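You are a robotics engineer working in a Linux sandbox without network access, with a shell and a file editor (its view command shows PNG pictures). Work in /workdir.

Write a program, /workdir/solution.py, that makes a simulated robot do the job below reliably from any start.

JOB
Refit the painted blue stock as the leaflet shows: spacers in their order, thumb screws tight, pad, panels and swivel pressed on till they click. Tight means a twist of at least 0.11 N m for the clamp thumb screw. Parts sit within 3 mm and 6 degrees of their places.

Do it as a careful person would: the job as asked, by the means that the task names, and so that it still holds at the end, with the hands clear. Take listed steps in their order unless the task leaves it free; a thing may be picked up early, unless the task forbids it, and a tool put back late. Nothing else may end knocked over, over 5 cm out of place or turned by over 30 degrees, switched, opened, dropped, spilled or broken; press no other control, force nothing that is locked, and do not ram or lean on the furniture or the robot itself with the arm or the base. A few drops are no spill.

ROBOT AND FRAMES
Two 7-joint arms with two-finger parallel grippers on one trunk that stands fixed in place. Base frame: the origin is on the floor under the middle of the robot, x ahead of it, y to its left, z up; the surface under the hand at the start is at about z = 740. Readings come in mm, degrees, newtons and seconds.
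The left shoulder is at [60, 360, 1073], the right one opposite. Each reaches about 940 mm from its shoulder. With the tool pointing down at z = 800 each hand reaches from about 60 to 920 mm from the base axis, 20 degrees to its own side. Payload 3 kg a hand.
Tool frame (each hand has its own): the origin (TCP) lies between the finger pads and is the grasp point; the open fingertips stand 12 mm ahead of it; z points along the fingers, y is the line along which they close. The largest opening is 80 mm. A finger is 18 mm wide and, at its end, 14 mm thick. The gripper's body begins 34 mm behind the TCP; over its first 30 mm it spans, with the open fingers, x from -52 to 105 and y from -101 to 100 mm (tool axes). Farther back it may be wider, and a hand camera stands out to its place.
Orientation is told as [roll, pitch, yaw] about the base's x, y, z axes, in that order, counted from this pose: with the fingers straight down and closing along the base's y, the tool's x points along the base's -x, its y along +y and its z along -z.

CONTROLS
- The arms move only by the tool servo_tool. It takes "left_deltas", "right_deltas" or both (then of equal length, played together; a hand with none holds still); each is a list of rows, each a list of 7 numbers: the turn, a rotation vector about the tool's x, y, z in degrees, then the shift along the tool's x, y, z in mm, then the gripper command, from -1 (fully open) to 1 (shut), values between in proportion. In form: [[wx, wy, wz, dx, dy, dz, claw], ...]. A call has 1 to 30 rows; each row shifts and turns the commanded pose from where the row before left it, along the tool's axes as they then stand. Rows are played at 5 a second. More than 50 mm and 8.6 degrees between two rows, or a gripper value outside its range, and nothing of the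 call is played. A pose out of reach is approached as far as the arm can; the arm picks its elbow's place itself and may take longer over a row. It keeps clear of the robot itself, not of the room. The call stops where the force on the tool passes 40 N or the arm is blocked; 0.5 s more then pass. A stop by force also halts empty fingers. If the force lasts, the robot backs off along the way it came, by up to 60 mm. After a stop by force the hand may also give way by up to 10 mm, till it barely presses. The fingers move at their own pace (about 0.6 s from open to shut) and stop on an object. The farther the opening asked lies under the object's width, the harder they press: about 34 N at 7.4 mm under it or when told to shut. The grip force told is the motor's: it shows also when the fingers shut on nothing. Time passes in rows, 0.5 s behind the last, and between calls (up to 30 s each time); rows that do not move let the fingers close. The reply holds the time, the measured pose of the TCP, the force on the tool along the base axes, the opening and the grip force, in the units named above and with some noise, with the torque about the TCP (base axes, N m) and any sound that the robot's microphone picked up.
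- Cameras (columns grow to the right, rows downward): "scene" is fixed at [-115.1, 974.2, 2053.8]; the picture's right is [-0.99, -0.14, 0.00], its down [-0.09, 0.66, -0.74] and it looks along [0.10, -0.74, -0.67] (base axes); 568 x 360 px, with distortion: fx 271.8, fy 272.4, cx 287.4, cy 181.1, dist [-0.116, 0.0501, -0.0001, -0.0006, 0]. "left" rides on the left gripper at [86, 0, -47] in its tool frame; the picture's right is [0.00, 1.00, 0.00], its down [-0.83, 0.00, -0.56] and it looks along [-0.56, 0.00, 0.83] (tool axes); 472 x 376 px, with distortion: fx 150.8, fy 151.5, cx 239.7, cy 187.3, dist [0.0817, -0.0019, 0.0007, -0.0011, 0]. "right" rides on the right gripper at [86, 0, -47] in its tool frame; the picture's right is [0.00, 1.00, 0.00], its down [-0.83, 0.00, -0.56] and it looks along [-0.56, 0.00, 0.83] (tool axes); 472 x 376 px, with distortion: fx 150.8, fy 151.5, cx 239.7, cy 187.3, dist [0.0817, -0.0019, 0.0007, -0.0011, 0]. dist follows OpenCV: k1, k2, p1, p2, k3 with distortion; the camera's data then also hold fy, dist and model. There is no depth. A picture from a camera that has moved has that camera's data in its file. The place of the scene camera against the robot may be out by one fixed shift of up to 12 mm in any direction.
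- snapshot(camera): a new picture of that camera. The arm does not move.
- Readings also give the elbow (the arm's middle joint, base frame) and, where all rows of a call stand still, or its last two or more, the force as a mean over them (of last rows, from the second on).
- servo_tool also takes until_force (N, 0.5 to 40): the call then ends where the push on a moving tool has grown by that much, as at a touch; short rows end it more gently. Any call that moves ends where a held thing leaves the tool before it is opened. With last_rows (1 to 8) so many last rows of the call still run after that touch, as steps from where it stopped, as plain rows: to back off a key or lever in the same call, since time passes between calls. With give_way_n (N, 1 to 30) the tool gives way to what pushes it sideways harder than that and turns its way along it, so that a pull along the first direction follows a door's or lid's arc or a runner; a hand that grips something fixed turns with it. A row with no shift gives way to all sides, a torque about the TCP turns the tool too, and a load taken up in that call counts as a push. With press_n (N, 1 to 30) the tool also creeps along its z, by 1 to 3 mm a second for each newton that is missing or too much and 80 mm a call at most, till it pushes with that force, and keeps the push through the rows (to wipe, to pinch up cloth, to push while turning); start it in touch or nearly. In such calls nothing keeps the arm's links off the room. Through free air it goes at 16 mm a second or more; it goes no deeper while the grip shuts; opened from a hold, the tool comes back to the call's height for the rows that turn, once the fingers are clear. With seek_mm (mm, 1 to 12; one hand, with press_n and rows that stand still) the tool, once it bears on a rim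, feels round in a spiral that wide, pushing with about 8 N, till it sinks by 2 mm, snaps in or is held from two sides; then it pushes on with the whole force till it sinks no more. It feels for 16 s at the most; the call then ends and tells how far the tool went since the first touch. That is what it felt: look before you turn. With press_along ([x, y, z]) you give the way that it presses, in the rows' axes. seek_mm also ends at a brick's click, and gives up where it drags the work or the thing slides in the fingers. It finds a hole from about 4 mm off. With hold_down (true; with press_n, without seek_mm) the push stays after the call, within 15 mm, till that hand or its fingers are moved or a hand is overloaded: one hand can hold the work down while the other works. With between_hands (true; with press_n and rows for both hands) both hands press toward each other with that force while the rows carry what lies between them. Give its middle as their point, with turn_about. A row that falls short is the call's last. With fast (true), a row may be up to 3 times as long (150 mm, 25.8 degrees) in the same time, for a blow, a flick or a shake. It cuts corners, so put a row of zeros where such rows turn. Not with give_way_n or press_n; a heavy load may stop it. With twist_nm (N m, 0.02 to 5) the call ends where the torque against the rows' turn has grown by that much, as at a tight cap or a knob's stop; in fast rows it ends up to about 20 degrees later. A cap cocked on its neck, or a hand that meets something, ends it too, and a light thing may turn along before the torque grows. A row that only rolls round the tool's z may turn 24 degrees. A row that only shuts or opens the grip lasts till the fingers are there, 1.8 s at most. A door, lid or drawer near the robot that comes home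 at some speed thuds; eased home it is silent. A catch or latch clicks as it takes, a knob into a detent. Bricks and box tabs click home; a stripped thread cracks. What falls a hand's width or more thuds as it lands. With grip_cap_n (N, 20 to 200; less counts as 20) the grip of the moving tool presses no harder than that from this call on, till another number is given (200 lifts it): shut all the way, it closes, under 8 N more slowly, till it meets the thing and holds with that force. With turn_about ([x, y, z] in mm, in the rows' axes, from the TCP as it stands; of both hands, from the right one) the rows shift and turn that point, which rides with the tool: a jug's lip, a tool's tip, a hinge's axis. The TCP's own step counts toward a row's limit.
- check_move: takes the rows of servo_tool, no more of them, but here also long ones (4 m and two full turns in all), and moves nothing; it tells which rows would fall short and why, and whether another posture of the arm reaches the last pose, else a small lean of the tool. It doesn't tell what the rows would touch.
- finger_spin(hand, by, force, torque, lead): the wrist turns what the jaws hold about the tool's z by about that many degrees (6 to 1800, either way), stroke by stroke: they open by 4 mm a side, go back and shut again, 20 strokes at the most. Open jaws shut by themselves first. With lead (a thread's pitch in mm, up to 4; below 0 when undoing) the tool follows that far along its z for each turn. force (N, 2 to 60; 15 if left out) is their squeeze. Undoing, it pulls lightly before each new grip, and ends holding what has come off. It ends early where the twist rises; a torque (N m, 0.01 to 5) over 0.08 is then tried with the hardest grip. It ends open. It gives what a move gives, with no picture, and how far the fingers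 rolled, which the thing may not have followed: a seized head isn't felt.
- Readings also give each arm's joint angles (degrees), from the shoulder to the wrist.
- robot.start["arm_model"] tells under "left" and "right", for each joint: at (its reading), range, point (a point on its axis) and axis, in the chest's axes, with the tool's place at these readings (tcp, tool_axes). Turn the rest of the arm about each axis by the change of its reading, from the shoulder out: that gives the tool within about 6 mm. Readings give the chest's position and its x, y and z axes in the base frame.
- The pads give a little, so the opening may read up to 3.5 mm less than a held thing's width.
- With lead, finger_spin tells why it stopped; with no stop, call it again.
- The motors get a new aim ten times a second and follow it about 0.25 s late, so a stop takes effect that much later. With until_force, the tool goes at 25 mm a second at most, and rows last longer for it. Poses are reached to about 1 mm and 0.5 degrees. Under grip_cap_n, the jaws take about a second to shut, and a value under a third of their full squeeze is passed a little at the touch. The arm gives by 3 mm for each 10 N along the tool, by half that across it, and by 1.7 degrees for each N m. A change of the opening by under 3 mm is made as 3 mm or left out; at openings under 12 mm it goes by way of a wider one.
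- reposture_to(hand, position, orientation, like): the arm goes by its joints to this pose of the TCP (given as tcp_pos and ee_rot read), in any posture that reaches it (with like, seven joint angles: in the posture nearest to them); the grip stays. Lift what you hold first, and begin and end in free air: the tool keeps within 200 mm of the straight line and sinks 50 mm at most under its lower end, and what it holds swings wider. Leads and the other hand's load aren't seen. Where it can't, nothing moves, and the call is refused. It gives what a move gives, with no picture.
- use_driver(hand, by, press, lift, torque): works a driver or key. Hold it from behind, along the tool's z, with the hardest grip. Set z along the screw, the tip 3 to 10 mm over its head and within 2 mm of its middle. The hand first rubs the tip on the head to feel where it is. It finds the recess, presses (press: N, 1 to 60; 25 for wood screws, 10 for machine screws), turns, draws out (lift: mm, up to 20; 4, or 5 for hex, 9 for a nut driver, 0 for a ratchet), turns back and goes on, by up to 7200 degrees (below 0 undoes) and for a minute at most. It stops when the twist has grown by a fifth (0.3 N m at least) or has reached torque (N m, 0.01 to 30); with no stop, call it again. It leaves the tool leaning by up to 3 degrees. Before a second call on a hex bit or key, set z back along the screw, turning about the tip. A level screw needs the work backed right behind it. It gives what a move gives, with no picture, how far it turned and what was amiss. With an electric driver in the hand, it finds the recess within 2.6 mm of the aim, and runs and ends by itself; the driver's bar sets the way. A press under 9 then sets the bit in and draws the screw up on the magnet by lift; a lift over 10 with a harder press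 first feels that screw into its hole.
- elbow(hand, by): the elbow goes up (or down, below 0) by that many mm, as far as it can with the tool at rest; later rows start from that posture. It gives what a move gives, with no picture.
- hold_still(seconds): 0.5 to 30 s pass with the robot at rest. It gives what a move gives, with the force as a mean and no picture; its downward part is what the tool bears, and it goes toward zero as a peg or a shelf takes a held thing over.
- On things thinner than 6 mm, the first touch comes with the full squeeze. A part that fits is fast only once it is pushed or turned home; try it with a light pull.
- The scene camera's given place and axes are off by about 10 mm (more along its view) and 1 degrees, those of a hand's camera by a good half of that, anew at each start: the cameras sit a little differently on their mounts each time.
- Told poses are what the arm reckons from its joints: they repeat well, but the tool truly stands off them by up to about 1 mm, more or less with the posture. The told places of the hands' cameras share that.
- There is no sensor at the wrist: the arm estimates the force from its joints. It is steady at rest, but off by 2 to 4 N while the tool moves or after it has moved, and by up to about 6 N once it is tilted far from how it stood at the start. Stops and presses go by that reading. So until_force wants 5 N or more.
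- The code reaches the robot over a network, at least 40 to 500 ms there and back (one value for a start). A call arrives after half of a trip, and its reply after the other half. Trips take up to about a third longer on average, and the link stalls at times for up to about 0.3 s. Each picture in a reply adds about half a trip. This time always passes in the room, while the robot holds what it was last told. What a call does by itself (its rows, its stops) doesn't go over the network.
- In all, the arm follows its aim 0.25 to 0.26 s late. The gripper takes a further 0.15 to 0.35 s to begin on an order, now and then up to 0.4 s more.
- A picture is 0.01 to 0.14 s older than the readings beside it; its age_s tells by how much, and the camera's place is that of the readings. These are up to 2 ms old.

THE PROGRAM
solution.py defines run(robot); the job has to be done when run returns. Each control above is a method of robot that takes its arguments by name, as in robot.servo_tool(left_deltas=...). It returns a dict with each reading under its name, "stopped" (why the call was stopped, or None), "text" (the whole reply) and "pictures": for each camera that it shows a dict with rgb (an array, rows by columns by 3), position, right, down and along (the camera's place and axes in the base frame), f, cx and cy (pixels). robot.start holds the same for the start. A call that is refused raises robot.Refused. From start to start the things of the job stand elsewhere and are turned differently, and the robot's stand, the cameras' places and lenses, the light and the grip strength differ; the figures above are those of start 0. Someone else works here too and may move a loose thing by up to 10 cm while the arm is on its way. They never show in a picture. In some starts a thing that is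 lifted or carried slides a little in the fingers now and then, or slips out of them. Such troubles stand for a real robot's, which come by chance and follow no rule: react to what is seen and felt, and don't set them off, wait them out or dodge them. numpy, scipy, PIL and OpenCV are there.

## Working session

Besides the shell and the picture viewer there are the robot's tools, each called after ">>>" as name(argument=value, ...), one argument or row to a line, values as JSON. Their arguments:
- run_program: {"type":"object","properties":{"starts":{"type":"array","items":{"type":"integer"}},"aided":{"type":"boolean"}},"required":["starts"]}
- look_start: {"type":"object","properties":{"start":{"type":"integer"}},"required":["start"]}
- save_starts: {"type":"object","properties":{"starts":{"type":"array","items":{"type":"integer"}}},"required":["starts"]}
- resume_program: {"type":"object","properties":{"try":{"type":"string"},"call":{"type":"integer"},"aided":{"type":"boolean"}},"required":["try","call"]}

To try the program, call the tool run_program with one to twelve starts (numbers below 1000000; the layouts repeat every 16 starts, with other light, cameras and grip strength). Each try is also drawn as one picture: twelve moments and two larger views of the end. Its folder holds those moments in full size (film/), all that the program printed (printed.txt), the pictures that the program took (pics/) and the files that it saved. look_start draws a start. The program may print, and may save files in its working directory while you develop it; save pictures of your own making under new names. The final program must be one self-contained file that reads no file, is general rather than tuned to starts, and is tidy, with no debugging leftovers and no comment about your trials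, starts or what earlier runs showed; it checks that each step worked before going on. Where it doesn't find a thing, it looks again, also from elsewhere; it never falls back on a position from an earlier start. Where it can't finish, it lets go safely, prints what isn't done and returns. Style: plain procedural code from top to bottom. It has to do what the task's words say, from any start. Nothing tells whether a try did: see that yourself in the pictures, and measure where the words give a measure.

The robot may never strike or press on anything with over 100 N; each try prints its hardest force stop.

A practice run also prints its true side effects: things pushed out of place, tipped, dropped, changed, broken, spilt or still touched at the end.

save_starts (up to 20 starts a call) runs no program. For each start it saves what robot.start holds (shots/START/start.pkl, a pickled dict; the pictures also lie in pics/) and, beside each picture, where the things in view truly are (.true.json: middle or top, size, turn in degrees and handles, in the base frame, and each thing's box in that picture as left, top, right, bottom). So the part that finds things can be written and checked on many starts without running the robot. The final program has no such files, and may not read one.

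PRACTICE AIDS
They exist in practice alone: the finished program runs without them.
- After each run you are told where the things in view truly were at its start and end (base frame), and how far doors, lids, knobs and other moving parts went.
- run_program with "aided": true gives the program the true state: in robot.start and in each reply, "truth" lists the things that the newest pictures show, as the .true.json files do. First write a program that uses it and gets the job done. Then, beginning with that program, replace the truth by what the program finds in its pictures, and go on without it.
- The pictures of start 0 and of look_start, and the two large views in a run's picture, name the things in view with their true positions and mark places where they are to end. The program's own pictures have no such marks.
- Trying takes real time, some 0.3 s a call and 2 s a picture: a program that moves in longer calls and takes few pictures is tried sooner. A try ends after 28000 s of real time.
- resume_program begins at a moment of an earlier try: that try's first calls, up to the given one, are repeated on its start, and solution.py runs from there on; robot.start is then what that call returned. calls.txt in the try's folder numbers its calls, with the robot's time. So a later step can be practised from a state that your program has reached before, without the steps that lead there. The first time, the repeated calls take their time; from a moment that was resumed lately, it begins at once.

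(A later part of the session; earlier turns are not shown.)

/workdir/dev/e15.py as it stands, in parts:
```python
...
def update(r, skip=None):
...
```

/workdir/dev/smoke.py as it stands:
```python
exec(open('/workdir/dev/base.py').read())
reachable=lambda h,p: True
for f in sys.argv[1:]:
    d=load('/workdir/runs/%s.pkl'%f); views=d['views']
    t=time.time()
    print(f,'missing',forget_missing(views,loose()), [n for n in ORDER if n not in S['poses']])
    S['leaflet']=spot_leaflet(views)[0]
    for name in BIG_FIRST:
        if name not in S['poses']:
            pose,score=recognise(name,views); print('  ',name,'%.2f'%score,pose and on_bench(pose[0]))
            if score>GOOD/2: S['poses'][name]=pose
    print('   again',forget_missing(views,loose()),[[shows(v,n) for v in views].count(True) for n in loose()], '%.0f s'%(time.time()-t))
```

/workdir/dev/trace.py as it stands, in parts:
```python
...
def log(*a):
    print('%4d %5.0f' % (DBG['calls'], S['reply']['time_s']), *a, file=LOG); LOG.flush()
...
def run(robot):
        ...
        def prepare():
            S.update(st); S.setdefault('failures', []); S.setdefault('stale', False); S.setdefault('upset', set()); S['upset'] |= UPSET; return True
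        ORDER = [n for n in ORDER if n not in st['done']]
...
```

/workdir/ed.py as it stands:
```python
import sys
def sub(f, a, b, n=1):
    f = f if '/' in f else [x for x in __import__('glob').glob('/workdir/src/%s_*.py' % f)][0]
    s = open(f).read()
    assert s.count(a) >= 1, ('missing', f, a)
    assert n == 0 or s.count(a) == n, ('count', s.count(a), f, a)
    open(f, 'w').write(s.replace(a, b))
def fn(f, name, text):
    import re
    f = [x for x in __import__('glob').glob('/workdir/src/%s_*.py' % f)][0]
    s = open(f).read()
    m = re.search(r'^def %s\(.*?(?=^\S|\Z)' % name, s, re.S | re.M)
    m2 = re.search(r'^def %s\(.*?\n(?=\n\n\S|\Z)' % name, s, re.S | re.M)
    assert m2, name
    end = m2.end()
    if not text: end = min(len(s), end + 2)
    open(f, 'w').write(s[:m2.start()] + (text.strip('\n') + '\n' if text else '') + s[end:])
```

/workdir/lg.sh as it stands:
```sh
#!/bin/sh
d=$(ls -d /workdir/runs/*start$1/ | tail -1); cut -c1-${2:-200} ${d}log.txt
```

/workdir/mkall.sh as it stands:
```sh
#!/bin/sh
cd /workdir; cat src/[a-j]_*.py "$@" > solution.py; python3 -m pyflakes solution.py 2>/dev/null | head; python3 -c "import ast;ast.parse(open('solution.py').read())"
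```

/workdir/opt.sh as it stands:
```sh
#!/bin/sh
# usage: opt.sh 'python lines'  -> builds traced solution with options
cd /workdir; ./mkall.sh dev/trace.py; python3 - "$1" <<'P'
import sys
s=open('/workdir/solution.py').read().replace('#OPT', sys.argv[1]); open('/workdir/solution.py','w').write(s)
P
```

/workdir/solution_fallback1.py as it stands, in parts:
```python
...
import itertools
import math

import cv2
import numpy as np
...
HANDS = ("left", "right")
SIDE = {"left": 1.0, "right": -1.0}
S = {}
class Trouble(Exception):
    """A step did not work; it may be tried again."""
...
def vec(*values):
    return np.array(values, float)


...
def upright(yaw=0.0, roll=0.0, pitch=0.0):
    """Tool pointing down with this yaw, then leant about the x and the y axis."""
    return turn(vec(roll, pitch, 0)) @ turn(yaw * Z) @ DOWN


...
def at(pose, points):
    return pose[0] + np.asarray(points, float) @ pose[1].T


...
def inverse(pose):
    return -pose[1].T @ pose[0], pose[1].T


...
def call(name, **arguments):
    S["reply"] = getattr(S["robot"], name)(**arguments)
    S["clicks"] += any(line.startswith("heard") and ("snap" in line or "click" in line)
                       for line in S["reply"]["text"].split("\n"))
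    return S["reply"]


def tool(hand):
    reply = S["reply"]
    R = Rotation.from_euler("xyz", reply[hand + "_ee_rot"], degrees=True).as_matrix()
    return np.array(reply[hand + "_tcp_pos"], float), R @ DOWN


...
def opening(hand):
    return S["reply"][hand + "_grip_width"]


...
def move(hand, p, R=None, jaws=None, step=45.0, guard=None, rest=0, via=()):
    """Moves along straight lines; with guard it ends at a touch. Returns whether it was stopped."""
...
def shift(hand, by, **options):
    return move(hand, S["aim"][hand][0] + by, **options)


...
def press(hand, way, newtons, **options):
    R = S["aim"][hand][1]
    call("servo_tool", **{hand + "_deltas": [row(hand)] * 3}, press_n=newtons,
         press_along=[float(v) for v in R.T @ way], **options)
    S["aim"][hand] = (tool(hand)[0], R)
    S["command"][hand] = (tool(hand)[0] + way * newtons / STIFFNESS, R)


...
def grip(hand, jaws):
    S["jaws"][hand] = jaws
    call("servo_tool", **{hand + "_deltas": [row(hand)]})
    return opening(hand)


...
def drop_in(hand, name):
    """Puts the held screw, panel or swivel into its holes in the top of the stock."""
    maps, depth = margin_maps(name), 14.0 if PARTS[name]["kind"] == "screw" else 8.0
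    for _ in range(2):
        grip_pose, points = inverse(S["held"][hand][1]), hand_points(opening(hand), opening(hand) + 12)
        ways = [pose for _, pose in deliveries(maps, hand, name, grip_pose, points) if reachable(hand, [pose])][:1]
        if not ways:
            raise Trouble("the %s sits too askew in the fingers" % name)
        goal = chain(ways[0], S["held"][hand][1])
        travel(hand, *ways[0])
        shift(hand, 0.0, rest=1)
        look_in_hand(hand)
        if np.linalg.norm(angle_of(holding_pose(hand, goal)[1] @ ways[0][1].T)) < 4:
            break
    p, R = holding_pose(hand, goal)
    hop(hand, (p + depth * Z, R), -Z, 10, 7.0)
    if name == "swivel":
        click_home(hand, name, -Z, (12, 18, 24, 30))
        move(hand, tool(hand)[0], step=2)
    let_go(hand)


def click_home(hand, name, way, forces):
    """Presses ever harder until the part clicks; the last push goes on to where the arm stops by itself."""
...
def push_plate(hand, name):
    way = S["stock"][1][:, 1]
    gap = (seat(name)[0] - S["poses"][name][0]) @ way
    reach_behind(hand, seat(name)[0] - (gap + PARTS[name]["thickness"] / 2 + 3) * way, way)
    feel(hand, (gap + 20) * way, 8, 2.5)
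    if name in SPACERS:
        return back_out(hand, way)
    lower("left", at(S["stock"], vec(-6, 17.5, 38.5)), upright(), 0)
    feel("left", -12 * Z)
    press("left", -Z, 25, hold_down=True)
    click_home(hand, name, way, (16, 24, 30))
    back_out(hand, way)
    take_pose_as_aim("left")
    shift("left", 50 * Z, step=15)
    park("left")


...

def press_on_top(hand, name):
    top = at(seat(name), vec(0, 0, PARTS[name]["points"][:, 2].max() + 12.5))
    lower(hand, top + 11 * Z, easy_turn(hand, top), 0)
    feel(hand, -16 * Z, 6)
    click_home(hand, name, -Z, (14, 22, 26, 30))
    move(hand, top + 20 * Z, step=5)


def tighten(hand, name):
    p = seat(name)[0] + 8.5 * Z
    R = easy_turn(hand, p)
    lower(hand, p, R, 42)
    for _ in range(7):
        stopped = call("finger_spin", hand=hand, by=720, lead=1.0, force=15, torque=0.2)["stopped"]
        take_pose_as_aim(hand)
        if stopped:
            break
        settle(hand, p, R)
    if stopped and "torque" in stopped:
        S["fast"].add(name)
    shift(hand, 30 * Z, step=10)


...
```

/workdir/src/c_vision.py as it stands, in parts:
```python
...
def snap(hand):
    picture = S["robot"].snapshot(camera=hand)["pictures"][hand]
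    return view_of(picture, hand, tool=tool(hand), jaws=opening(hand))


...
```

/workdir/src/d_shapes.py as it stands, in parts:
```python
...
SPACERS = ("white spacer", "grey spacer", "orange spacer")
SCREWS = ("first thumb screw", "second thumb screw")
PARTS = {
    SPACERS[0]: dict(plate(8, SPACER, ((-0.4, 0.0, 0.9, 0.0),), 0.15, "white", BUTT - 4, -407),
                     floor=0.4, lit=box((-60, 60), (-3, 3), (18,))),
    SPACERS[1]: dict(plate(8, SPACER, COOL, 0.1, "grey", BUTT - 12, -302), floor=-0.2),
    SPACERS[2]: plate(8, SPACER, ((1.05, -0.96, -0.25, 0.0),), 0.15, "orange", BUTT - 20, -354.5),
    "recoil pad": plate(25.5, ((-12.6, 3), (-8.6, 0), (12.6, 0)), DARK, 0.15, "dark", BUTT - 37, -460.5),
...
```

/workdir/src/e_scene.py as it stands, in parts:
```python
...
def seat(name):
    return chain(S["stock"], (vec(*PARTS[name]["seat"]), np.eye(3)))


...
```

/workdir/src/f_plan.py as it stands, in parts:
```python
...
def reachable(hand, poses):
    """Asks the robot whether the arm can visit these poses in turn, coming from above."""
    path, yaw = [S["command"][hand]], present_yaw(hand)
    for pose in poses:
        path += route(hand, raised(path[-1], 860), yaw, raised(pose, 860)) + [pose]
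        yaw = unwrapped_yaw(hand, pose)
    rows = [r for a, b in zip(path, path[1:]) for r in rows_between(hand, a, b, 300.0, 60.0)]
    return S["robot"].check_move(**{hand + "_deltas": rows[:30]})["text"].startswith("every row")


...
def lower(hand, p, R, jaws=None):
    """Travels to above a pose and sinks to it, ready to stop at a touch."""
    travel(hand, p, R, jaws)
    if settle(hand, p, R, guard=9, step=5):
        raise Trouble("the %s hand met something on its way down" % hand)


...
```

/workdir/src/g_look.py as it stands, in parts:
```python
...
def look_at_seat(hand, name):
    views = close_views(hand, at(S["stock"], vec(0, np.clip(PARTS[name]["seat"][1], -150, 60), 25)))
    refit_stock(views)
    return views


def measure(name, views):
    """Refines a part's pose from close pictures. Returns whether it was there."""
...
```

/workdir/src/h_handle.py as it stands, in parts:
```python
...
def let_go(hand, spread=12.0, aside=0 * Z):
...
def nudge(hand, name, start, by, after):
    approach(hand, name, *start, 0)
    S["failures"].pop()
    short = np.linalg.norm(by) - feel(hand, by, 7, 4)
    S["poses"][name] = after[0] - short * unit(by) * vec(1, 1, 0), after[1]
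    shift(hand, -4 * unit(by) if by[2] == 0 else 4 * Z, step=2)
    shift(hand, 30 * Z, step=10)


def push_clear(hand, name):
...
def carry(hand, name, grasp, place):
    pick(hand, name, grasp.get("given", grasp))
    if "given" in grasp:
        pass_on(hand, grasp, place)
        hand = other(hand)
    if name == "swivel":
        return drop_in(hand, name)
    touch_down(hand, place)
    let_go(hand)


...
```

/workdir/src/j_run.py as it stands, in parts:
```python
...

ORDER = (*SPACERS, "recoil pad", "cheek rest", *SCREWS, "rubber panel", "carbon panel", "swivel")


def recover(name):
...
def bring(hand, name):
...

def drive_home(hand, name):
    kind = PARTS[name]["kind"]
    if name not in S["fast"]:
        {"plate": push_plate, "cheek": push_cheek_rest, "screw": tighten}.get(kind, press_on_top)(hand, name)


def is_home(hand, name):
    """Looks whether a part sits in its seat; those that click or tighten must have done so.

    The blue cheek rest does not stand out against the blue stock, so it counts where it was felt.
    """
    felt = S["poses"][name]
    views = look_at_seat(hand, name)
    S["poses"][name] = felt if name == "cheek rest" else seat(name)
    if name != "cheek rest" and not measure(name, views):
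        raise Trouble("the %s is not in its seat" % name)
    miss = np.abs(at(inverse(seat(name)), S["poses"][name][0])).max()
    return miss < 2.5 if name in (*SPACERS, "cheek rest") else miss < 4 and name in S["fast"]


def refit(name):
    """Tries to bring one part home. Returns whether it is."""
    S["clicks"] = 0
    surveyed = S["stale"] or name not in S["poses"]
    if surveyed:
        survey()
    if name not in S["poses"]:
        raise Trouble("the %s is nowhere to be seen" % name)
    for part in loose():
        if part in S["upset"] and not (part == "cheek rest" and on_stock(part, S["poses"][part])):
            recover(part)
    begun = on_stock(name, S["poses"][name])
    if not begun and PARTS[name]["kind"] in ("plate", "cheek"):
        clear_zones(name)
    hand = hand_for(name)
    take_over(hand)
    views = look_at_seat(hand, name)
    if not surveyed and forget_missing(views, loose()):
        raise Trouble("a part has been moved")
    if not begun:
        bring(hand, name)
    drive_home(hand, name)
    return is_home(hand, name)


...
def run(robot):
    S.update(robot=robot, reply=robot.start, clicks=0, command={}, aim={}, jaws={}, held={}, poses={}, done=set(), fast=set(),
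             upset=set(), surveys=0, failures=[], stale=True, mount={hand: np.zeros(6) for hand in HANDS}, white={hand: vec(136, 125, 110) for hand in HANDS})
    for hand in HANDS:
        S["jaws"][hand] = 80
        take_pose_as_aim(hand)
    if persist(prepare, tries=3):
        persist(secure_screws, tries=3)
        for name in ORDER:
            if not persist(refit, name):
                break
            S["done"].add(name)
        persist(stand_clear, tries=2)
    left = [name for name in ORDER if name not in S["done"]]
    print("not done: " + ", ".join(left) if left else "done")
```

```bash
cd /workdir && python3 - <<'E'
from ed import *
sub('b', '''    S["clicks"] += any(line.startswith("heard") and ("snap" in line or "click" in line)
                       for line in S["reply"]["text"].split("\\n"))
    return S["reply"]
''', '''    return listen(S["reply"])


def listen(reply):
    """Keeps track of whether the part in work is latched: it snaps as it goes home and pops when it comes out."""
    for line in reply["text"].split("\\n"):
        for sound in re.findall("snap|click|pop", line) if line.startswith("heard") else ():
            S["latched"] = sound != "pop"
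    return reply
''')
sub('a', 'import math\n', 'import math\nimport re\n')
sub('c', 'S["robot"].snapshot(camera=hand)["pictures"][hand]', 'listen(S["robot"].snapshot(camera=hand))["pictures"][hand]')
sub('f', '''S["robot"].check_move(**{hand + "_deltas": rows[:30]})["text"]''', '''listen(S["robot"].check_move(**{hand + "_deltas": rows[:30]}))["text"]''')
sub('i', '''        click_home(hand, name, -Z, (12, 18, 24, 30))
        move(hand, tool(hand)[0], step=2)
    let_go(hand)
''', '''        click_home(hand, -Z, (12, 18, 24, 30))
        move(hand, (tool(hand)[0] + S["command"][hand][0]) / 2, step=2)
    let_go(hand)
''')
fn('i', 'click_home', '''def click_home(hand, way, forces):
    """Presses ever harder until the part clicks; the last push goes on to where the arm stops by itself."""
    for newtons in forces:
        if not S["latched"]:
            press(hand, way, newtons)
    if not S["latched"]:
        move(hand, S["command"][hand][0] + 4 * way, step=0.5, rest=3)
''')
sub('i', 'click_home(hand, name, way, (16, 24, 30))', 'click_home(hand, way, (16, 24, 30))')
sub('i', 'click_home(hand, name, -Z, (14, 22, 26, 30))', 'click_home(hand, -Z, (14, 22, 26, 30))')
sub('i', '''    if stopped and "torque" in stopped:
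        S["fast"].add(name)
''', '''    S["tight"] = "torque" in (stopped or "")
''')
sub('j', '''def drive_home(hand, name):
    kind = PARTS[name]["kind"]
    if name not in S["fast"]:
''', '''def is_fast(name):
    return S["tight"] if name in SCREWS else S["latched"]


def drive_home(hand, name):
    kind = PARTS[name]["kind"]
    if not is_fast(name):
''')
sub('j', 'miss < 4 and name in S["fast"]', 'miss < 4 and is_fast(name)')
sub('j', '''    S["clicks"] = 0
    surveyed''', '''    surveyed''')
sub('j', '''    if not begun:
        bring(hand, name)''', '''    if not begun:
        S.update(latched=False, tight=False)
        bring(hand, name)''')
sub('j', '''    S.update(robot=robot, reply=robot.start, clicks=0, command={}, aim={}, jaws={}, held={}, poses={}, done=set(), fast=set(),
             upset=set(), surveys=0, failures=[], stale=True, mount={hand: np.zeros(6) for hand in HANDS}, white={hand: vec(136, 125, 110) for hand in HANDS})
    for hand in HANDS:
        S["jaws"][hand] = 80
''', '''    S.update(robot=robot, reply=robot.start, command={}, aim={}, jaws={}, mount={}, white={}, held={}, poses={},
             done=set(), upset=set(), failures=[], surveys=0, stale=True)
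    for hand in HANDS:
        S["jaws"][hand], S["mount"][hand], S["white"][hand] = 80, np.zeros(6), vec(136, 125, 110)
''')
sub('j', '''        for name in ORDER:
            if not persist''', '''        for name in ORDER:
            S.update(latched=False, tight=False)
            if not persist''')
E
grep -n '"fast"\|"clicks"' src/*.py; sed -n '/^def refit(/,/^def prepare/p' src/j_run.py; grep -h "fingers rolled\|STOP" runs/069_start5[01]/log.txt | cut -c1-200 | sort | uniq | head -12
```

```text
def refit(name):
    """Tries to bring one part home. Returns whether it is."""
    surveyed = S["stale"] or name not in S["poses"]
    if surveyed:
        survey()
    if name not in S["poses"]:
        raise Trouble("the %s is nowhere to be seen" % name)
    for part in loose():
        if part in S["upset"] and not (part == "cheek rest" and on_stock(part, S["poses"][part])):
            recover(part)
    begun = on_stock(name, S["poses"][name])
    if not begun and PARTS[name]["kind"] in ("plate", "cheek"):
        clear_zones(name)
    hand = hand_for(name)
    take_over(hand)
    views = look_at_seat(hand, name)
    if not surveyed and forget_missing(views, loose()):
        raise Trouble("a part has been moved")
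    if not begun:
        S.update(latched=False, tight=False)
        bring(hand, name)
    drive_home(hand, name)
    return is_home(hand, name)


def prepare():
 470   583       STOP stopped in row 2 (right hand): the held thing left the tool; the commanded pose is now the measured one
 583   672       STOP stopped in row 1 (right hand): the held thing left the tool; the commanded pose is now the measured one
 594   703       STOP stopped in row 1 (right hand): the held thing left the tool; the commanded pose is now the measured one
 761   820       STOP stopped in row 4 (right hand): the held thing left the tool; the commanded pose is now the measured one
 762   822       STOP stopped in row 1 (right hand): the held thing left the tool; the commanded pose is now the measured one
 997  1179       fingers rolled: 720.0
1003  1226       fingers rolled: 720.0
1009  1292       STOP the twist at the wrist rose to the torque asked for
1009  1292       fingers rolled: 661.0
1162  1337       fingers rolled: 720.0
1168  1385       fingers rolled: 720.0
1171  1447       STOP the twist at the wrist rose to the torque asked for
```

```bash
cd /workdir && python3 - <<'E'
from ed import *
sub('i', '''    S["tight"] = "torque" in (stopped or "")
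    shift(hand, 30 * Z, step=10)
''', '''    shift(hand, 30 * Z, step=10)
    return "torque" in (stopped or "")
''')
sub('i', '''def tighten(hand, name):
''', '''def tighten(hand, name):
    """Spins a thumb screw down. Returns whether it came tight."""
''')
sub('j', '''def is_fast(name):
    return S["tight"] if name in SCREWS else S["latched"]


''', '')
fn('j', 'drive_home', '''def drive_home(hand, name):
    """Pushes, presses or turns a part home. Returns False if one that is to latch or come tight has not."""
    if name in SCREWS:
        return tighten(hand, name)
    push = {"plate": push_plate, "cheek": push_cheek_rest}.get(PARTS[name]["kind"], press_on_top)
    if name in SLIDING or not S["latched"]:
        push(hand, name)
    return name in SLIDING or S["latched"]
''')
fn('j', 'is_home', '''def is_home(hand, name):
    """Looks whether a part sits in its seat.

    The blue cheek rest does not stand out against the blue stock, so it counts where it was felt.
    """
    felt = S["poses"][name]
    views = look_at_seat(hand, name)
    S["poses"][name] = felt if name == "cheek rest" else seat(name)
    if name != "cheek rest" and not measure(name, views):
        raise Trouble("the %s is not in its seat" % name)
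    return np.abs(at(inverse(seat(name)), S["poses"][name][0])).max() < (2.5 if name in SLIDING else 4)
''')
sub('j', '''        S.update(latched=False, tight=False)
        bring(hand, name)
    drive_home(hand, name)
    return is_home(hand, name)''', '''        S["latched"] = False
        bring(hand, name)
    fast = drive_home(hand, name)
    return is_home(hand, name) and fast''')
sub('j', '''            S.update(latched=False, tight=False)
''', '''            S["latched"] = False
''')
sub('j', '''"carbon panel", "swivel")
''', '''"carbon panel", "swivel")
SLIDING = (*SPACERS, "cheek rest")
''')
E
grep -n "clicks\|'fast'" dev/*.py | cut -c1-120 | head; sed -i "s/S.setdefault('upset', set()); S\['upset'\]/S.setdefault('upset', set()); S.setdefault('latched', False); S['upset']/" dev/trace.py; ./opt.sh "SLIP=(1, 0.7); MAXTRY=10"; python3 dev/smoke.py 057_start35/survey021 | tail -5
```

```text
   carbon panel 0.37 [127.11  57.46 747.62]
   rubber panel 0.68 [-63.48 324.26 760.63]
   first thumb screw 0.52 [-161.87   11.23  766.73]
   second thumb screw 0.33 [128.41 142.93 754.01]
   again False [1, 1, 1, 0, 1, 2, 1, 2, 2, 2] 10 s
```

```bash
cd /workdir && sed -n '1909,1912p' runs/069_start50/calls.txt; ./opt.sh "RESUME=['069_start50/fit321']
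def EXP():
    S['latched']=True; h='right'; spy(h,'swivel','stock')
    lower(h, at(seat('swivel'), 29 * Z), S['stock'][1] @ upright(90), 30)
    log(grip(h,0), force(h), S['reply'][h+'_moment']); spy(h,'swivel','stock'); grip(h,30); shift(h,30*Z,step=10); spy(h,'swivel','stock'); log(S['latched'])
"
```

```text
1909 2547.8 s servo_tool
1910 2547.9 s snapshot
1911 2550.1 s servo_tool
1912 2550.1 s snapshot
```

>>> resume_program(
  try="069_start50",
  call=1910,
  aided=true,
)

```text
start 50: the program crashed; ended at 2553 s after 3 calls; force stops 0; side effects: none; picture: runs/074_start50/film.png
truly, at the start (base frame, mm): white butt spacer middle [635.0, -264.0, 771.0], turned 0.0 degrees; grey butt spacer middle [635.0, -159.0, 771.0], turned 0.0 degrees; orange butt spacer middle [635.0, -212.0, 771.0], turned 0.0 degrees; blue cheek rest middle [466.0, -235.0, 771.0], turned 93.0 degrees; black recoil pad middle [635.0, -318.0, 771.0], turned 0.0 degrees; clamp thumb screw middle [739.0, 278.0, 765.0], turned -77.0 degrees; clamp thumb screw middle [459.0, 192.0, 765.0], turned -54.0 degrees; carbon side panel middle [680.0, 420.0, 764.0], turned -90.0 degrees; rubber grip panel middle [617.0, 392.0, 762.0], turned -178.0 degrees; push button swivel middle [469.0, 345.0, 784.0], turned 0.0 degrees; blue butt stock middle [626.0, 143.0, 785.0], turned -90.0 degrees; beige work board middle [580.0, 70.0, 764.0], turned -90.0 degrees; stock leaflet middle [928.0, 192.0, 873.0], turned -88.0 degrees
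truly, at the end (base frame, mm): white butt spacer middle [625.0, -27.0, 784.0], turned -1.0 degrees; grey butt spacer middle [625.0, -35.0, 784.0], turned -1.0 degrees; orange butt spacer middle [625.0, -43.0, 784.0], turned -1.0 degrees; blue cheek rest middle [586.0, 70.0, 785.0], turned -90.0 degrees; black recoil pad middle [624.0, -61.0, 785.0], turned -1.0 degrees; clamp thumb screw middle [598.0, 31.0, 808.0], turned 136.0 degrees; carbon side panel middle [649.0, 96.0, 805.0], turned -91.0 degrees; rubber grip panel middle [651.0, 242.0, 806.0], turned 89.0 degrees; push button swivel middle [656.0, 0.0, 815.0], turned -103.0 degrees; blue butt stock middle [626.0, 144.0, 785.0], turned -91.0 degrees; beige work board middle [580.0, 71.0, 764.0], turned -90.0 degrees; stock leaflet middle [930.0, 192.0, 873.0], turned -88.0 degrees
Traceback (most recent call last):
  File "solution.py", line 2211, in run
    S.update(st, robot=Counting(robot)); return EXP()
                                                ~~~^^
  File "solution.py", line 2198, in EXP
    lower(h, at(seat('swivel'), 29 * Z), S['stock'][1] @ upright(90), 30)
    ~~~~~^^^^^^^^^^^^^^^^^^^^^^^^^^^^^^^^^^^^^^^^^^^^^^^^^^^^^^^^^^^^^^^^
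  File "solution.py", line 987, in lower
    travel(hand, p, R, jaws)
    ~~~~~~^^^^^^^^^^^^^^^^^^
  File "solution.py", line 982, in travel
    raise Trouble("the %s arm does not reach" % hand)
<run_path>.Trouble: the right arm does not reach
```

```bash
cd /workdir && ./lg.sh 50 200
```

```text
   1  2548         spy [('push b', [30.4, -143.5, 815.0], -103.0, 0), ('blue b', [0.1, 0.4, 785.0], -91.0, 0), ('stock ', [304.0, 49.0, 873.0], -88.0, 0)]
   2  2552       SHORT right [ -70.1 -169.5   31.5] at [ 585.2 -170.1  893.3] [0.1, 0.4, 59.1] J [3.7, 17.4, 16.2, 125.1, -7.9, 38.8, -33.7] F [0.1 1.  0.4]
   3  2552       SHORT right [ -69.  -168.1   31.5] at [ 586.3 -168.7  893.3] [0.1, 0.4, 59.1] J [3.8, 17.6, 16.2, 124.8, -8.0, 38.9, -33.6] F [1.9 0.7 0.5]
```

```bash
cd /workdir && ./opt.sh "RESUME=['069_start50/fit321']
def EXP():
    S['latched']=True; h='left'; spy(h,'swivel','butt stock')
    lower(h, at(seat('swivel'), 29 * Z), S['stock'][1] @ upright(-90), 30)
    log(grip(h,0), force(h), S['reply'][h+'_moment']); spy(h,'swivel','butt stock'); grip(h,30); shift(h,30*Z,step=10); spy(h,'swivel','butt stock'); log(S['latched'])
"
```

```text
(no output)
```

>>> resume_program(
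  try="069_start50",
  call=1910,
  aided=true,
)

```text
start 50: the program ran to its end; ended at 2560 s after 12 calls; force stops 0; side effects: none; picture: runs/075_start50/film.png
truly, at the start (base frame, mm): white butt spacer middle [635.0, -264.0, 771.0], turned 0.0 degrees; grey butt spacer middle [635.0, -159.0, 771.0], turned 0.0 degrees; orange butt spacer middle [635.0, -212.0, 771.0], turned 0.0 degrees; blue cheek rest middle [466.0, -235.0, 771.0], turned 93.0 degrees; black recoil pad middle [635.0, -318.0, 771.0], turned 0.0 degrees; clamp thumb screw middle [739.0, 278.0, 765.0], turned -77.0 degrees; clamp thumb screw middle [459.0, 192.0, 765.0], turned -54.0 degrees; carbon side panel middle [680.0, 420.0, 764.0], turned -90.0 degrees; rubber grip panel middle [617.0, 392.0, 762.0], turned -178.0 degrees; push button swivel middle [469.0, 345.0, 784.0], turned 0.0 degrees; blue butt stock middle [626.0, 143.0, 785.0], turned -90.0 degrees; beige work board middle [580.0, 70.0, 764.0], turned -90.0 degrees; stock leaflet middle [928.0, 192.0, 873.0], turned -88.0 degrees
truly, at the end (base frame, mm): white butt spacer middle [626.0, -28.0, 784.0], turned 0.0 degrees; grey butt spacer middle [626.0, -36.0, 784.0], turned 0.0 degrees; orange butt spacer middle [626.0, -44.0, 784.0], turned 0.0 degrees; blue cheek rest middle [586.0, 70.0, 785.0], turned -90.0 degrees; black recoil pad middle [626.0, -61.0, 785.0], turned 0.0 degrees; clamp thumb screw middle [599.0, 31.0, 808.0], turned 136.0 degrees; clamp thumb screw middle [599.0, 109.0, 808.0], turned 45.0 degrees; carbon side panel middle [649.0, 96.0, 805.0], turned -90.0 degrees; rubber grip panel middle [650.0, 242.0, 806.0], turned 89.0 degrees; push button swivel middle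 [657.0, 0.0, 815.0], turned -103.0 degrees; blue butt stock middle [625.0, 144.0, 785.0], turned -90.0 degrees; beige work board middle [580.0, 71.0, 764.0], turned -90.0 degrees; stock leaflet middle [930.0, 192.0, 873.0], turned -88.0 degrees
```

```bash
cd /workdir && ./lg.sh 50 200
```

```text
   1  2548         spy [('push b', [30.4, -143.5, 815.0], -103.0, 0), ('blue b', [0.1, 0.4, 785.0], -91.0, 0)]
   8  2557     shut on 5.3 miss [ 1.2 -0.2  0.4] F [ 1.9 -1.   0. ] J [14.3, 44.3, 20.2, 90.8, -19.1, 48.1, -50.0]
   8  2557 5.3 [ 1.9 -1.   0. ] [0.15, 0.01, -0.56]
   9  2557         spy [('push b', [31.4, -143.5, 815.0], -103.0, 0), ('blue b', [-0.9, 0.4, 785.0], -90.0, 0)]
  12  2560         spy [('push b', [31.4, -143.5, 815.0], -103.0, 0), ('blue b', [-0.9, 0.4, 785.0], -90.0, 0)]
  12  2560 True
```

```bash
cd /workdir && python3 - <<'E'
from ed import *
sub('i', '''    if name == "swivel":
        click_home(hand, -Z''', '''    if name == "swivel" and opening(hand) < 20:
        click_home(hand, -Z''')
sub('i', '''def press_on_top(hand, name):
''', '''def square_up(hand, name):
    """Shuts the fingers on the flat of the swivel's loop, which turns it square to the stock while it is not latched."""
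    lower(hand, at(seat(name), 29 * Z), S["stock"][1] @ upright(-90 * SIDE[hand]), 30)
    grip(hand, 0)
    grip(hand, 30)


def press_on_top(hand, name):
    if name == "swivel":
        square_up(hand, name)
''')
E
./opt.sh "SLIP=(1, 0.7); MAXTRY=10"; python3 dev/smoke.py 057_start35/survey021 | tail -1
```

```text
   again False [1, 1, 1, 0, 1, 2, 1, 2, 2, 2] 9 s
```

>>> run_program(
  starts=[53,54,55,56,57,58,59,60],
  aided=true,
)

```text
start 53: the program ran to its end; ended at 2060 s after 1542 calls; force stops 0; side effects: none; picture: runs/076_start53/film.png
truly, at the start (base frame, mm): white butt spacer middle [685.0, -264.0, 771.0], turned 0.0 degrees; grey butt spacer middle [685.0, -159.0, 771.0], turned 0.0 degrees; orange butt spacer middle [685.0, -212.0, 771.0], turned 0.0 degrees; blue cheek rest middle [523.0, -3.0, 771.0], turned 88.0 degrees; black recoil pad middle [685.0, -318.0, 771.0], turned 0.0 degrees; clamp thumb screw middle [492.0, 499.0, 766.0], turned -131.0 degrees; clamp thumb screw middle [573.0, 384.0, 762.0], turned -104.0 degrees; carbon side panel middle [697.0, 355.0, 760.0], turned 167.0 degrees; rubber grip panel middle [795.0, 322.0, 750.0], turned -1.0 degrees; push button swivel middle [519.0, 345.0, 784.0], turned 0.0 degrees; blue butt stock middle [676.0, 143.0, 785.0], turned -90.0 degrees; beige work board middle [630.0, 70.0, 764.0], turned -90.0 degrees
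truly, at the end (base frame, mm): white butt spacer middle [677.0, -27.0, 784.0], turned -1.0 degrees; grey butt spacer middle [677.0, -35.0, 784.0], turned -1.0 degrees; orange butt spacer middle [677.0, -43.0, 784.0], turned -1.0 degrees; blue cheek rest middle [638.0, 71.0, 785.0], turned -91.0 degrees; black recoil pad middle [677.0, -60.0, 785.0], turned -1.0 degrees; clamp thumb screw middle [651.0, 109.0, 808.0], turned 155.0 degrees; clamp thumb screw middle [650.0, 31.0, 808.0], turned 13.0 degrees; carbon side panel middle [697.0, 356.0, 760.0], turned 167.0 degrees; rubber grip panel middle [875.0, 352.0, 750.0], turned 159.0 degrees; push button swivel middle [519.0, 346.0, 784.0], turned 0.0 degrees; blue butt stock middle [677.0, 145.0, 785.0], turned -91.0 degrees; beige work board middle [630.0, 71.0, 764.0], turned -90.0 degrees; stock leaflet middle [926.0, 48.0, 873.0], turned -97.0 degrees
trying again: the cheek rest has slipped
trying again: the cheek rest has slipped
trying again: the white spacer has slipped
trying again: the white spacer has slipped
trying again: the grey spacer has slipped
trying again: the recoil pad has slipped
trying again: the rubber panel has slipped
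trying again: the rubber panel has been moved
trying again: the left hand cannot get a close look
trying again: the left hand cannot get a close look
trying again: the left hand cannot get a close look
trying again: the left hand cannot get a close look
trying again: the left hand cannot get a close look
trying again: the left hand cannot get a close look
trying again: the left hand cannot get a close look
trying again: the left hand cannot get a close look
not done: rubber panel, carbon panel, swivel

start 54: the program ran to its end; ended at 763 s after 799 calls; force stops 0; side effects: none; picture: runs/076_start54/film.png
truly, at the start (base frame, mm): white butt spacer middle [635.0, -214.0, 771.0], turned 0.0 degrees; grey butt spacer middle [635.0, -109.0, 771.0], turned 0.0 degrees; orange butt spacer middle [635.0, -162.0, 771.0], turned 0.0 degrees; blue cheek rest middle [465.0, 4.0, 771.0], turned -140.0 degrees; black recoil pad middle [635.0, -268.0, 771.0], turned 0.0 degrees; clamp thumb screw middle [613.0, 410.0, 765.0], turned 114.0 degrees; clamp thumb screw middle [459.0, 283.0, 765.0], turned -36.0 degrees; carbon side panel middle [740.0, 430.0, 755.0], turned -118.0 degrees; rubber grip panel middle [412.0, 458.0, 750.0], turned 168.0 degrees; push button swivel middle [469.0, 395.0, 784.0], turned 0.0 degrees; blue butt stock middle [626.0, 193.0, 785.0], turned -90.0 degrees; beige work board middle [580.0, 120.0, 764.0], turned -90.0 degrees
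truly, at the end (base frame, mm): white butt spacer middle [631.0, -139.0, 763.0], turned 0.0 degrees; grey butt spacer middle [635.0, -109.0, 771.0], turned 0.0 degrees; orange butt spacer middle [635.0, -163.0, 772.0], turned 0.0 degrees; blue cheek rest middle [506.0, 113.0, 771.0], turned 0.0 degrees; black recoil pad middle [635.0, -268.0, 771.0], turned 0.0 degrees; clamp thumb screw middle [615.0, 411.0, 766.0], turned 25.0 degrees; carbon side panel middle [740.0, 430.0, 755.0], turned -118.0 degrees; rubber grip panel middle [412.0, 458.0, 750.0], turned 169.0 degrees; blue butt stock middle [626.0, 193.0, 785.0], turned -90.0 degrees; beige work board middle [580.0, 120.0, 764.0], turned -90.0 degrees; stock leaflet middle [938.0, 144.0, 873.0], turned -104.0 degrees
trying again: the cheek rest has slipped
trying again: the white spacer has slipped
trying again: the white spacer is not where it was
trying again: the white spacer is not where it was
trying again: the white spacer is not where it was
trying again: the white spacer was not gripped well
trying again: the white spacer is not where it was
trying again: the white spacer is not where it was
trying again: the white spacer is not where it was
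trying again: the white spacer is not where it was
not done: white spacer, grey spacer, orange spacer, recoil pad, cheek rest, first thumb screw, second thumb screw, rubber panel, carbon panel, swivel

start 55: the program ran to its end; ended at 718 s after 763 calls; force stops 0; side effects: none; picture: runs/076_start55/film.png
truly, at the start (base frame, mm): white butt spacer middle [685.0, -314.0, 771.0], turned 0.0 degrees; grey butt spacer middle [685.0, -209.0, 771.0], turned 0.0 degrees; orange butt spacer middle [685.0, -262.0, 771.0], turned 0.0 degrees; blue cheek rest middle [540.0, 49.0, 771.0], turned 92.0 degrees; black recoil pad middle [685.0, -368.0, 771.0], turned 0.0 degrees; clamp thumb screw middle [767.0, 289.0, 765.0], turned -115.0 degrees; clamp thumb screw middle [503.0, 224.0, 765.0], turned 75.0 degrees; carbon side panel middle [769.0, 380.0, 757.0], turned -49.0 degrees; rubber grip panel middle [559.0, 407.0, 762.0], turned -12.0 degrees; push button swivel middle [519.0, 295.0, 784.0], turned 0.0 degrees; blue butt stock middle [676.0, 93.0, 785.0], turned -90.0 degrees; beige work board middle [630.0, 20.0, 764.0], turned -90.0 degrees
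truly, at the end (base frame, mm): white butt spacer middle [683.0, -221.0, 772.0], turned 0.0 degrees; grey butt spacer middle [685.0, -208.0, 772.0], turned 0.0 degrees; orange butt spacer middle [685.0, -262.0, 771.0], turned 0.0 degrees; blue cheek rest middle [540.0, 49.0, 771.0], turned 92.0 degrees; black recoil pad middle [685.0, -368.0, 771.0], turned 0.0 degrees; clamp thumb screw middle [717.0, 326.0, 777.0], turned 120.0 degrees; clamp thumb screw middle [501.0, 224.0, 766.0], turned 164.0 degrees; carbon side panel middle [769.0, 380.0, 757.0], turned -49.0 degrees; rubber grip panel middle [559.0, 407.0, 762.0], turned -12.0 degrees; push button swivel middle [519.0, 295.0, 784.0], turned 0.0 degrees; blue butt stock middle [676.0, 93.0, 785.0], turned -90.0 degrees; beige work board middle [630.0, 20.0, 764.0], turned -90.0 degrees; stock leaflet middle [926.0, 99.0, 873.0], turned -87.0 degrees
trying again: the second thumb screw has slipped
trying again: the white spacer has slipped
trying again: the white spacer cannot be gripped for its seat
trying again: the white spacer cannot be gripped for its seat
trying again: the white spacer cannot be gripped for its seat
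trying again: the white spacer cannot be gripped for its seat
trying again: the white spacer cannot be gripped for its seat
trying again: the white spacer cannot be gripped for its seat
trying again: the white spacer cannot be gripped for its seat
trying again: the white spacer cannot be gripped for its seat
trying again: the white spacer cannot be gripped for its seat
not done: white spacer, grey spacer, orange spacer, recoil pad, cheek rest, first thumb screw, second thumb screw, rubber panel, carbon panel, swivel

start 56: the program ran to its end; ended at 1996 s after 1508 calls; force stops 0; side effects: none; picture: runs/076_start56/film.png
truly, at the start (base frame, mm): white butt spacer middle [535.0, -214.0, 771.0], turned 0.0 degrees; grey butt spacer middle [535.0, -109.0, 771.0], turned 0.0 degrees; orange butt spacer middle [535.0, -162.0, 771.0], turned 0.0 degrees; blue cheek rest middle [367.0, -49.0, 771.0], turned 85.0 degrees; black recoil pad middle [535.0, -268.0, 771.0], turned 0.0 degrees; clamp thumb screw middle [370.0, 358.0, 765.0], turned -5.0 degrees; clamp thumb screw middle [335.0, 214.0, 765.0], turned -55.0 degrees; carbon side panel middle [536.0, 502.0, 764.0], turned -140.0 degrees; rubber grip panel middle [321.0, 278.0, 756.0], turned 91.0 degrees; push button swivel middle [369.0, 395.0, 784.0], turned 0.0 degrees; blue butt stock middle [526.0, 193.0, 785.0], turned -90.0 degrees; stock leaflet middle [805.0, 180.0, 873.0], turned -101.0 degrees; wooden rod handle middle [760.0, 595.0, 811.0], turned -90.0 degrees; beige work board middle [480.0, 120.0, 764.0], turned -90.0 degrees
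truly, at the end (base frame, mm): white butt spacer middle [527.0, 23.0, 784.0], turned 0.0 degrees; grey butt spacer middle [527.0, 15.0, 784.0], turned 0.0 degrees; orange butt spacer middle [527.0, 7.0, 784.0], turned 0.0 degrees; blue cheek rest middle [487.0, 121.0, 785.0], turned -90.0 degrees; black recoil pad middle [527.0, -10.0, 785.0], turned 0.0 degrees; clamp thumb screw middle [500.0, 159.0, 808.0], turned -76.0 degrees; clamp thumb screw middle [499.0, 81.0, 808.0], turned -133.0 degrees; carbon side panel middle [550.0, 147.0, 805.0], turned -90.0 degrees; rubber grip panel middle [550.0, 293.0, 806.0], turned 90.0 degrees; push button swivel middle [557.0, 51.0, 815.0], turned -91.0 degrees; blue butt stock middle [526.0, 195.0, 785.0], turned -90.0 degrees; beige work board middle [480.0, 121.0, 764.0], turned -90.0 degrees; stock leaflet middle [805.0, 180.0, 873.0], turned -101.0 degrees
trying again: the white spacer has slipped
trying again: the grey spacer has slipped
trying again: the orange spacer has slipped
trying again: the recoil pad has slipped
trying again: the recoil pad has slipped
trying again: the first thumb screw has slipped
trying again: the carbon panel has slipped
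done

start 57: the program ran to its end; ended at 666 s after 584 calls; force stops 0; side effects: painted screw1 on the floor; picture: runs/076_start57/film.png
truly, at the start (base frame, mm): white butt spacer middle [685.0, -364.0, 771.0], turned 0.0 degrees; grey butt spacer middle [685.0, -259.0, 771.0], turned 0.0 degrees; orange butt spacer middle [685.0, -312.0, 771.0], turned 0.0 degrees; blue cheek rest middle [503.0, -278.0, 771.0], turned -100.0 degrees; black recoil pad middle [685.0, -418.0, 771.0], turned 0.0 degrees; clamp thumb screw middle [647.0, 414.0, 753.0], turned -7.0 degrees; clamp thumb screw middle [470.0, 36.0, 754.0], turned 132.0 degrees; carbon side panel middle [780.0, 280.0, 755.0], turned 31.0 degrees; rubber grip panel middle [482.0, 393.0, 757.0], turned -21.0 degrees; push button swivel middle [519.0, 245.0, 784.0], turned 0.0 degrees; blue butt stock middle [676.0, 43.0, 785.0], turned -90.0 degrees; beige work board middle [630.0, -30.0, 764.0], turned -90.0 degrees
truly, at the end (base frame, mm): white butt spacer middle [685.0, -364.0, 771.0], turned 0.0 degrees; grey butt spacer middle [685.0, -259.0, 771.0], turned 0.0 degrees; orange butt spacer middle [685.0, -312.0, 771.0], turned 0.0 degrees; blue cheek rest middle [504.0, -278.0, 771.0], turned -100.0 degrees; black recoil pad middle [685.0, -418.0, 771.0], turned 0.0 degrees; clamp thumb screw middle [647.0, 414.0, 753.0], turned -7.0 degrees; carbon side panel middle [780.0, 280.0, 755.0], turned 31.0 degrees; rubber grip panel middle [482.0, 393.0, 757.0], turned -21.0 degrees; push button swivel middle [519.0, 245.0, 784.0], turned 0.0 degrees; blue butt stock middle [676.0, 43.0, 785.0], turned -90.0 degrees; beige work board middle [630.0, -30.0, 764.0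], turned -90.0 degrees; stock leaflet middle [963.0, -43.0, 873.0], turned -95.0 degrees
trying again: the first thumb screw has slipped
trying again: the first thumb screw is not where it was
trying again: the first thumb screw is not where it was
trying again: the first thumb screw is not where it was
trying again: the first thumb screw is not where it was
trying again: the left hand cannot get a close look
trying again: the first thumb screw is not where it was
trying again: the first thumb screw is not where it was
trying again: the left hand cannot get a close look
trying again: the first thumb screw is not where it was
not done: white spacer, grey spacer, orange spacer, recoil pad, cheek rest, first thumb screw, second thumb screw, rubber panel, carbon panel, swivel

start 58: the program ran to its end; ended at 796 s after 711 calls; force stops 0; side effects: painted screw0 on the floor; picture: runs/076_start58/film.png
truly, at the start (base frame, mm): white butt spacer middle [685.0, -264.0, 771.0], turned 0.0 degrees; grey butt spacer middle [685.0, -159.0, 771.0], turned 0.0 degrees; orange butt spacer middle [685.0, -212.0, 771.0], turned 0.0 degrees; blue cheek rest middle [505.0, -41.0, 771.0], turned 41.0 degrees; black recoil pad middle [685.0, -318.0, 771.0], turned 0.0 degrees; clamp thumb screw middle [477.0, 476.0, 765.0], turned -105.0 degrees; clamp thumb screw middle [579.0, 106.0, 765.0], turned 53.0 degrees; carbon side panel middle [789.0, 402.0, 755.0], turned -163.0 degrees; rubber grip panel middle [554.0, 252.0, 762.0], turned 21.0 degrees; push button swivel middle [519.0, 345.0, 784.0], turned 0.0 degrees; blue butt stock middle [676.0, 143.0, 785.0], turned -90.0 degrees; beige work board middle [630.0, 70.0, 764.0], turned -90.0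 degrees
truly, at the end (base frame, mm): white butt spacer middle [685.0, -264.0, 771.0], turned 0.0 degrees; grey butt spacer middle [685.0, -159.0, 771.0], turned 0.0 degrees; orange butt spacer middle [685.0, -212.0, 771.0], turned 0.0 degrees; blue cheek rest middle [506.0, -41.0, 771.0], turned 41.0 degrees; black recoil pad middle [685.0, -318.0, 771.0], turned 0.0 degrees; clamp thumb screw middle [112.0, -484.0, 10.0], turned 115.0 degrees; carbon side panel middle [789.0, 402.0, 755.0], turned -163.0 degrees; rubber grip panel middle [554.0, 252.0, 762.0], turned 21.0 degrees; blue butt stock middle [676.0, 143.0, 785.0], turned -90.0 degrees; beige work board middle [630.0, 70.0, 764.0], turned -90.0 degrees; stock leaflet middle [933.0, -2.0, 873.0], turned -93.0 degrees
trying again: the first thumb screw has slipped
trying again: the first thumb screw is not where it was
trying again: the first thumb screw is not where it was
trying again: the left hand cannot get a close look
trying again: the first thumb screw is not where it was
trying again: the first thumb screw is not where it was
trying again: the left hand cannot get a close look
trying again: the first thumb screw is not where it was
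trying again: the first thumb screw is not where it was
trying again: the left hand cannot get a close look
trying again: the second thumb screw has slipped
trying again: the cheek rest has slipped
not done: white spacer, grey spacer, orange spacer, recoil pad, cheek rest, first thumb screw, second thumb screw, rubber panel, carbon panel, swivel

start 59: the program ran to its end; ended at 3751 s after 2568 calls; force stops 1, the hardest at 40 N; side effects: none; picture: runs/076_start59/film.png
truly, at the start (base frame, mm): white butt spacer middle [585.0, -364.0, 771.0], turned 0.0 degrees; grey butt spacer middle [585.0, -259.0, 771.0], turned 0.0 degrees; orange butt spacer middle [585.0, -312.0, 771.0], turned 0.0 degrees; blue cheek rest middle [432.0, -436.0, 771.0], turned 103.0 degrees; black recoil pad middle [585.0, -418.0, 771.0], turned 0.0 degrees; clamp thumb screw middle [526.0, 247.0, 765.0], turned 147.0 degrees; clamp thumb screw middle [481.0, 343.0, 761.0], turned 156.0 degrees; carbon side panel middle [415.0, 144.0, 760.0], turned -77.0 degrees; rubber grip panel middle [662.0, 319.0, 763.0], turned -47.0 degrees; push button swivel middle [419.0, 245.0, 784.0], turned 0.0 degrees; blue butt stock middle [576.0, 43.0, 785.0], turned -90.0 degrees; beige work board middle [530.0, -30.0, 764.0], turned -90.0 degrees; stock leaflet middle [870.0, 2.0, 873.0], turned -108.0 degrees; wooden rod handle middle [810.0, 445.0, 811.0], turned -90.0 degrees; brass rod guide middle [665.0, 495.0, 767.0], turned -90.0 degrees
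truly, at the end (base frame, mm): white butt spacer middle [576.0, -126.0, 784.0], turned -1.0 degrees; grey butt spacer middle [576.0, -134.0, 784.0], turned -1.0 degrees; orange butt spacer middle [576.0, -142.0, 784.0], turned 0.0 degrees; blue cheek rest middle [536.0, -28.0, 785.0], turned -91.0 degrees; black recoil pad middle [576.0, -160.0, 785.0], turned -1.0 degrees; clamp thumb screw middle [550.0, 10.0, 808.0], turned 165.0 degrees; clamp thumb screw middle [549.0, -68.0, 808.0], turned -104.0 degrees; carbon side panel middle [600.0, -2.0, 805.0], turned -91.0 degrees; rubber grip panel middle [601.0, 144.0, 806.0], turned -91.0 degrees; push button swivel middle [607.0, -100.0, 815.0], turned 93.0 degrees; blue butt stock middle [576.0, 45.0, 785.0], turned -91.0 degrees; beige work board middle [530.0, -28.0, 764.0], turned -90.0 degrees; stock leaflet middle [870.0, 2.0, 873.0], turned -108.0 degrees
trying again: the white spacer has slipped
trying again: the grey spacer has slipped
trying again: the recoil pad has slipped
trying again: the pad did not find the rods
trying again: the first thumb screw has slipped
trying again: the second thumb screw has slipped
trying again: the second thumb screw was not gripped well
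trying again: the rubber panel has slipped
trying again: the carbon panel has slipped
trying again: the swivel has slipped
trying again: the swivel is not where it was
trying again: the swivel is not where it was
trying again: the swivel is not where it was
trying again: the swivel is nowhere to be seen
trying again: the swivel is not where it was
trying again: the swivel did not find its holes
done

start 60: the program ran to its end; ended at 1882 s after 1380 calls; force stops 2, the hardest at 40 N; side effects: none; picture: runs/076_start60/film.png
truly, at the start (base frame, mm): white butt spacer middle [635.0, -264.0, 771.0], turned 0.0 degrees; grey butt spacer middle [635.0, -159.0, 771.0], turned 0.0 degrees; orange butt spacer middle [635.0, -212.0, 771.0], turned 0.0 degrees; blue cheek rest middle [470.0, -28.0, 771.0], turned 66.0 degrees; black recoil pad middle [635.0, -318.0, 771.0], turned 0.0 degrees; clamp thumb screw middle [535.0, 351.0, 766.0], turned -147.0 degrees; clamp thumb screw middle [508.0, 258.0, 766.0], turned -112.0 degrees; carbon side panel middle [743.0, 431.0, 755.0], turned 129.0 degrees; rubber grip panel middle [632.0, 403.0, 762.0], turned 132.0 degrees; push button swivel middle [469.0, 345.0, 784.0], turned 0.0 degrees; blue butt stock middle [626.0, 143.0, 785.0], turned -90.0 degrees; beige work board middle [580.0, 70.0, 764.0], turned -90.0 degrees
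truly, at the end (base frame, mm): white butt spacer middle [625.0, -28.0, 784.0], turned -1.0 degrees; grey butt spacer middle [625.0, -36.0, 784.0], turned -1.0 degrees; orange butt spacer middle [624.0, -44.0, 784.0], turned -1.0 degrees; blue cheek rest middle [586.0, 70.0, 785.0], turned -91.0 degrees; black recoil pad middle [624.0, -61.0, 785.0], turned -1.0 degrees; clamp thumb screw middle [598.0, 30.0, 808.0], turned 140.0 degrees; clamp thumb screw middle [599.0, 108.0, 808.0], turned 16.0 degrees; carbon side panel middle [649.0, 96.0, 805.0], turned 89.0 degrees; rubber grip panel middle [651.0, 242.0, 806.0], turned 88.0 degrees; push button swivel middle [655.0, -1.0, 815.0], turned -93.0 degrees; blue butt stock middle [626.0, 144.0, 785.0], turned -91.0 degrees; beige work board middle [580.0, 71.0, 764.0], turned -90.0 degrees; stock leaflet middle [911.0, 48.0, 873.0], turned -93.0 degrees
trying again: the orange spacer has slipped
trying again: the recoil pad has slipped
trying again: the recoil pad is not where it was
trying again: the second thumb screw has slipped
trying again: the carbon panel has slipped
trying again: the swivel has slipped
done
```

```bash
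cd /workdir && python3 - <<'E'
import glob,re,os
seen=set(); nruns=0
for f in sorted(glob.glob('runs/0[4-7]*_start*/log.txt')):
    L=open(f).read().split('\n'); inj=any('INJECTED' in l for l in L)
    pick=None
    for i,l in enumerate(L):
        if ' picked w' in l: pick=l.split()[:2]
        if 'TROUBLE' in l and 'has slipped' in l and not any('INJECTED' in x for x in L[max(0,i-3):i]):
            name=re.search('the (.*) has slipped',l).group(1); st=eval(l[l.find('['):]); st=[s for s in st if s not in ('f','refit','bring','check_grip')]
            stop=[x for x in L[max(0,i-2):i] if 'STOP' in x]
            print(f[5:16], 'inj' if inj else '   ', name, st[-3:], 'calls+%d t+%d'%(int(l.split()[0])-int(pick[0]), int(l.split()[1])-int(pick[1])) if pick else '', stop[0].split('STOP')[1][12:18] if stop else '')
E
```

```text
042_start5/     grey spacer ['level', 'touch_down', 'travel'] calls+2 t+2 row 1 
045_start4/     orange spacer ['slide_in', 'level', 'touch_down'] calls+3 t+4 row 3 
051_start11     cheek rest ['level', 'touch_down', 'travel'] calls+2 t+2 row 5 
051_start14     recoil pad ['level', 'touch_down', 'travel'] calls+1 t+1 row 2 
053_start26     orange spacer ['level', 'touch_down', 'travel'] calls+2 t+2 row 4 
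057_start23     recoil pad ['level', 'touch_down', 'travel'] calls+2 t+4 row 10
057_start23     rubber panel ['drop_in', 'travel'] calls+3 t+4 row 6 
057_start25     recoil pad ['bring_pad', 'level', 'touch_down'] calls+3 t+4 row 4 
057_start33     white spacer ['level', 'touch_down', 'travel'] calls+1 t+1 row 2 
060_start41     cheek rest ['level', 'touch_down', 'travel'] calls+1 t+2 row 3 
060_start44     second thumb screw ['rearrange', 'carry', 'pick'] calls+77 t+261 row 3 
069_start38 inj white spacer ['fetch', 'pick'] calls+261 t+284 row 3 
069_start49 inj white spacer ['slide_in', 'hop'] calls+13 t+17 row 6 
069_start50 inj orange spacer ['level', 'touch_down', 'travel'] calls+1 t+1 row 2 
069_start50 inj orange spacer ['slide_in', 'level', 'touch_down'] calls+4 t+6 row 1 
069_start50 inj recoil pad ['level', 'touch_down', 'travel'] calls+2 t+3 row 4 
069_start50 inj carbon panel ['drop_in', 'travel'] calls+2 t+1 row 3 
069_start50 inj swivel ['rearrange', 'carry', 'pick'] calls+67 t+106 row 3 
069_start50 inj swivel ['carry', 'pass_on', 'travel'] calls+2 t+2 row 1 
076_start53 inj cheek rest ['carry', 'touch_down', 'travel'] calls+1 t+1 row 3 
076_start53 inj white spacer ['rearrange', 'carry', 'pick'] calls+73 t+103 row 4 
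076_start56 inj recoil pad ['rearrange', 'carry', 'touch_down'] calls+16 t+32 row 3 
076_start59 inj carbon panel ['drop_in', 'travel'] calls+2 t+1 row 4 
```

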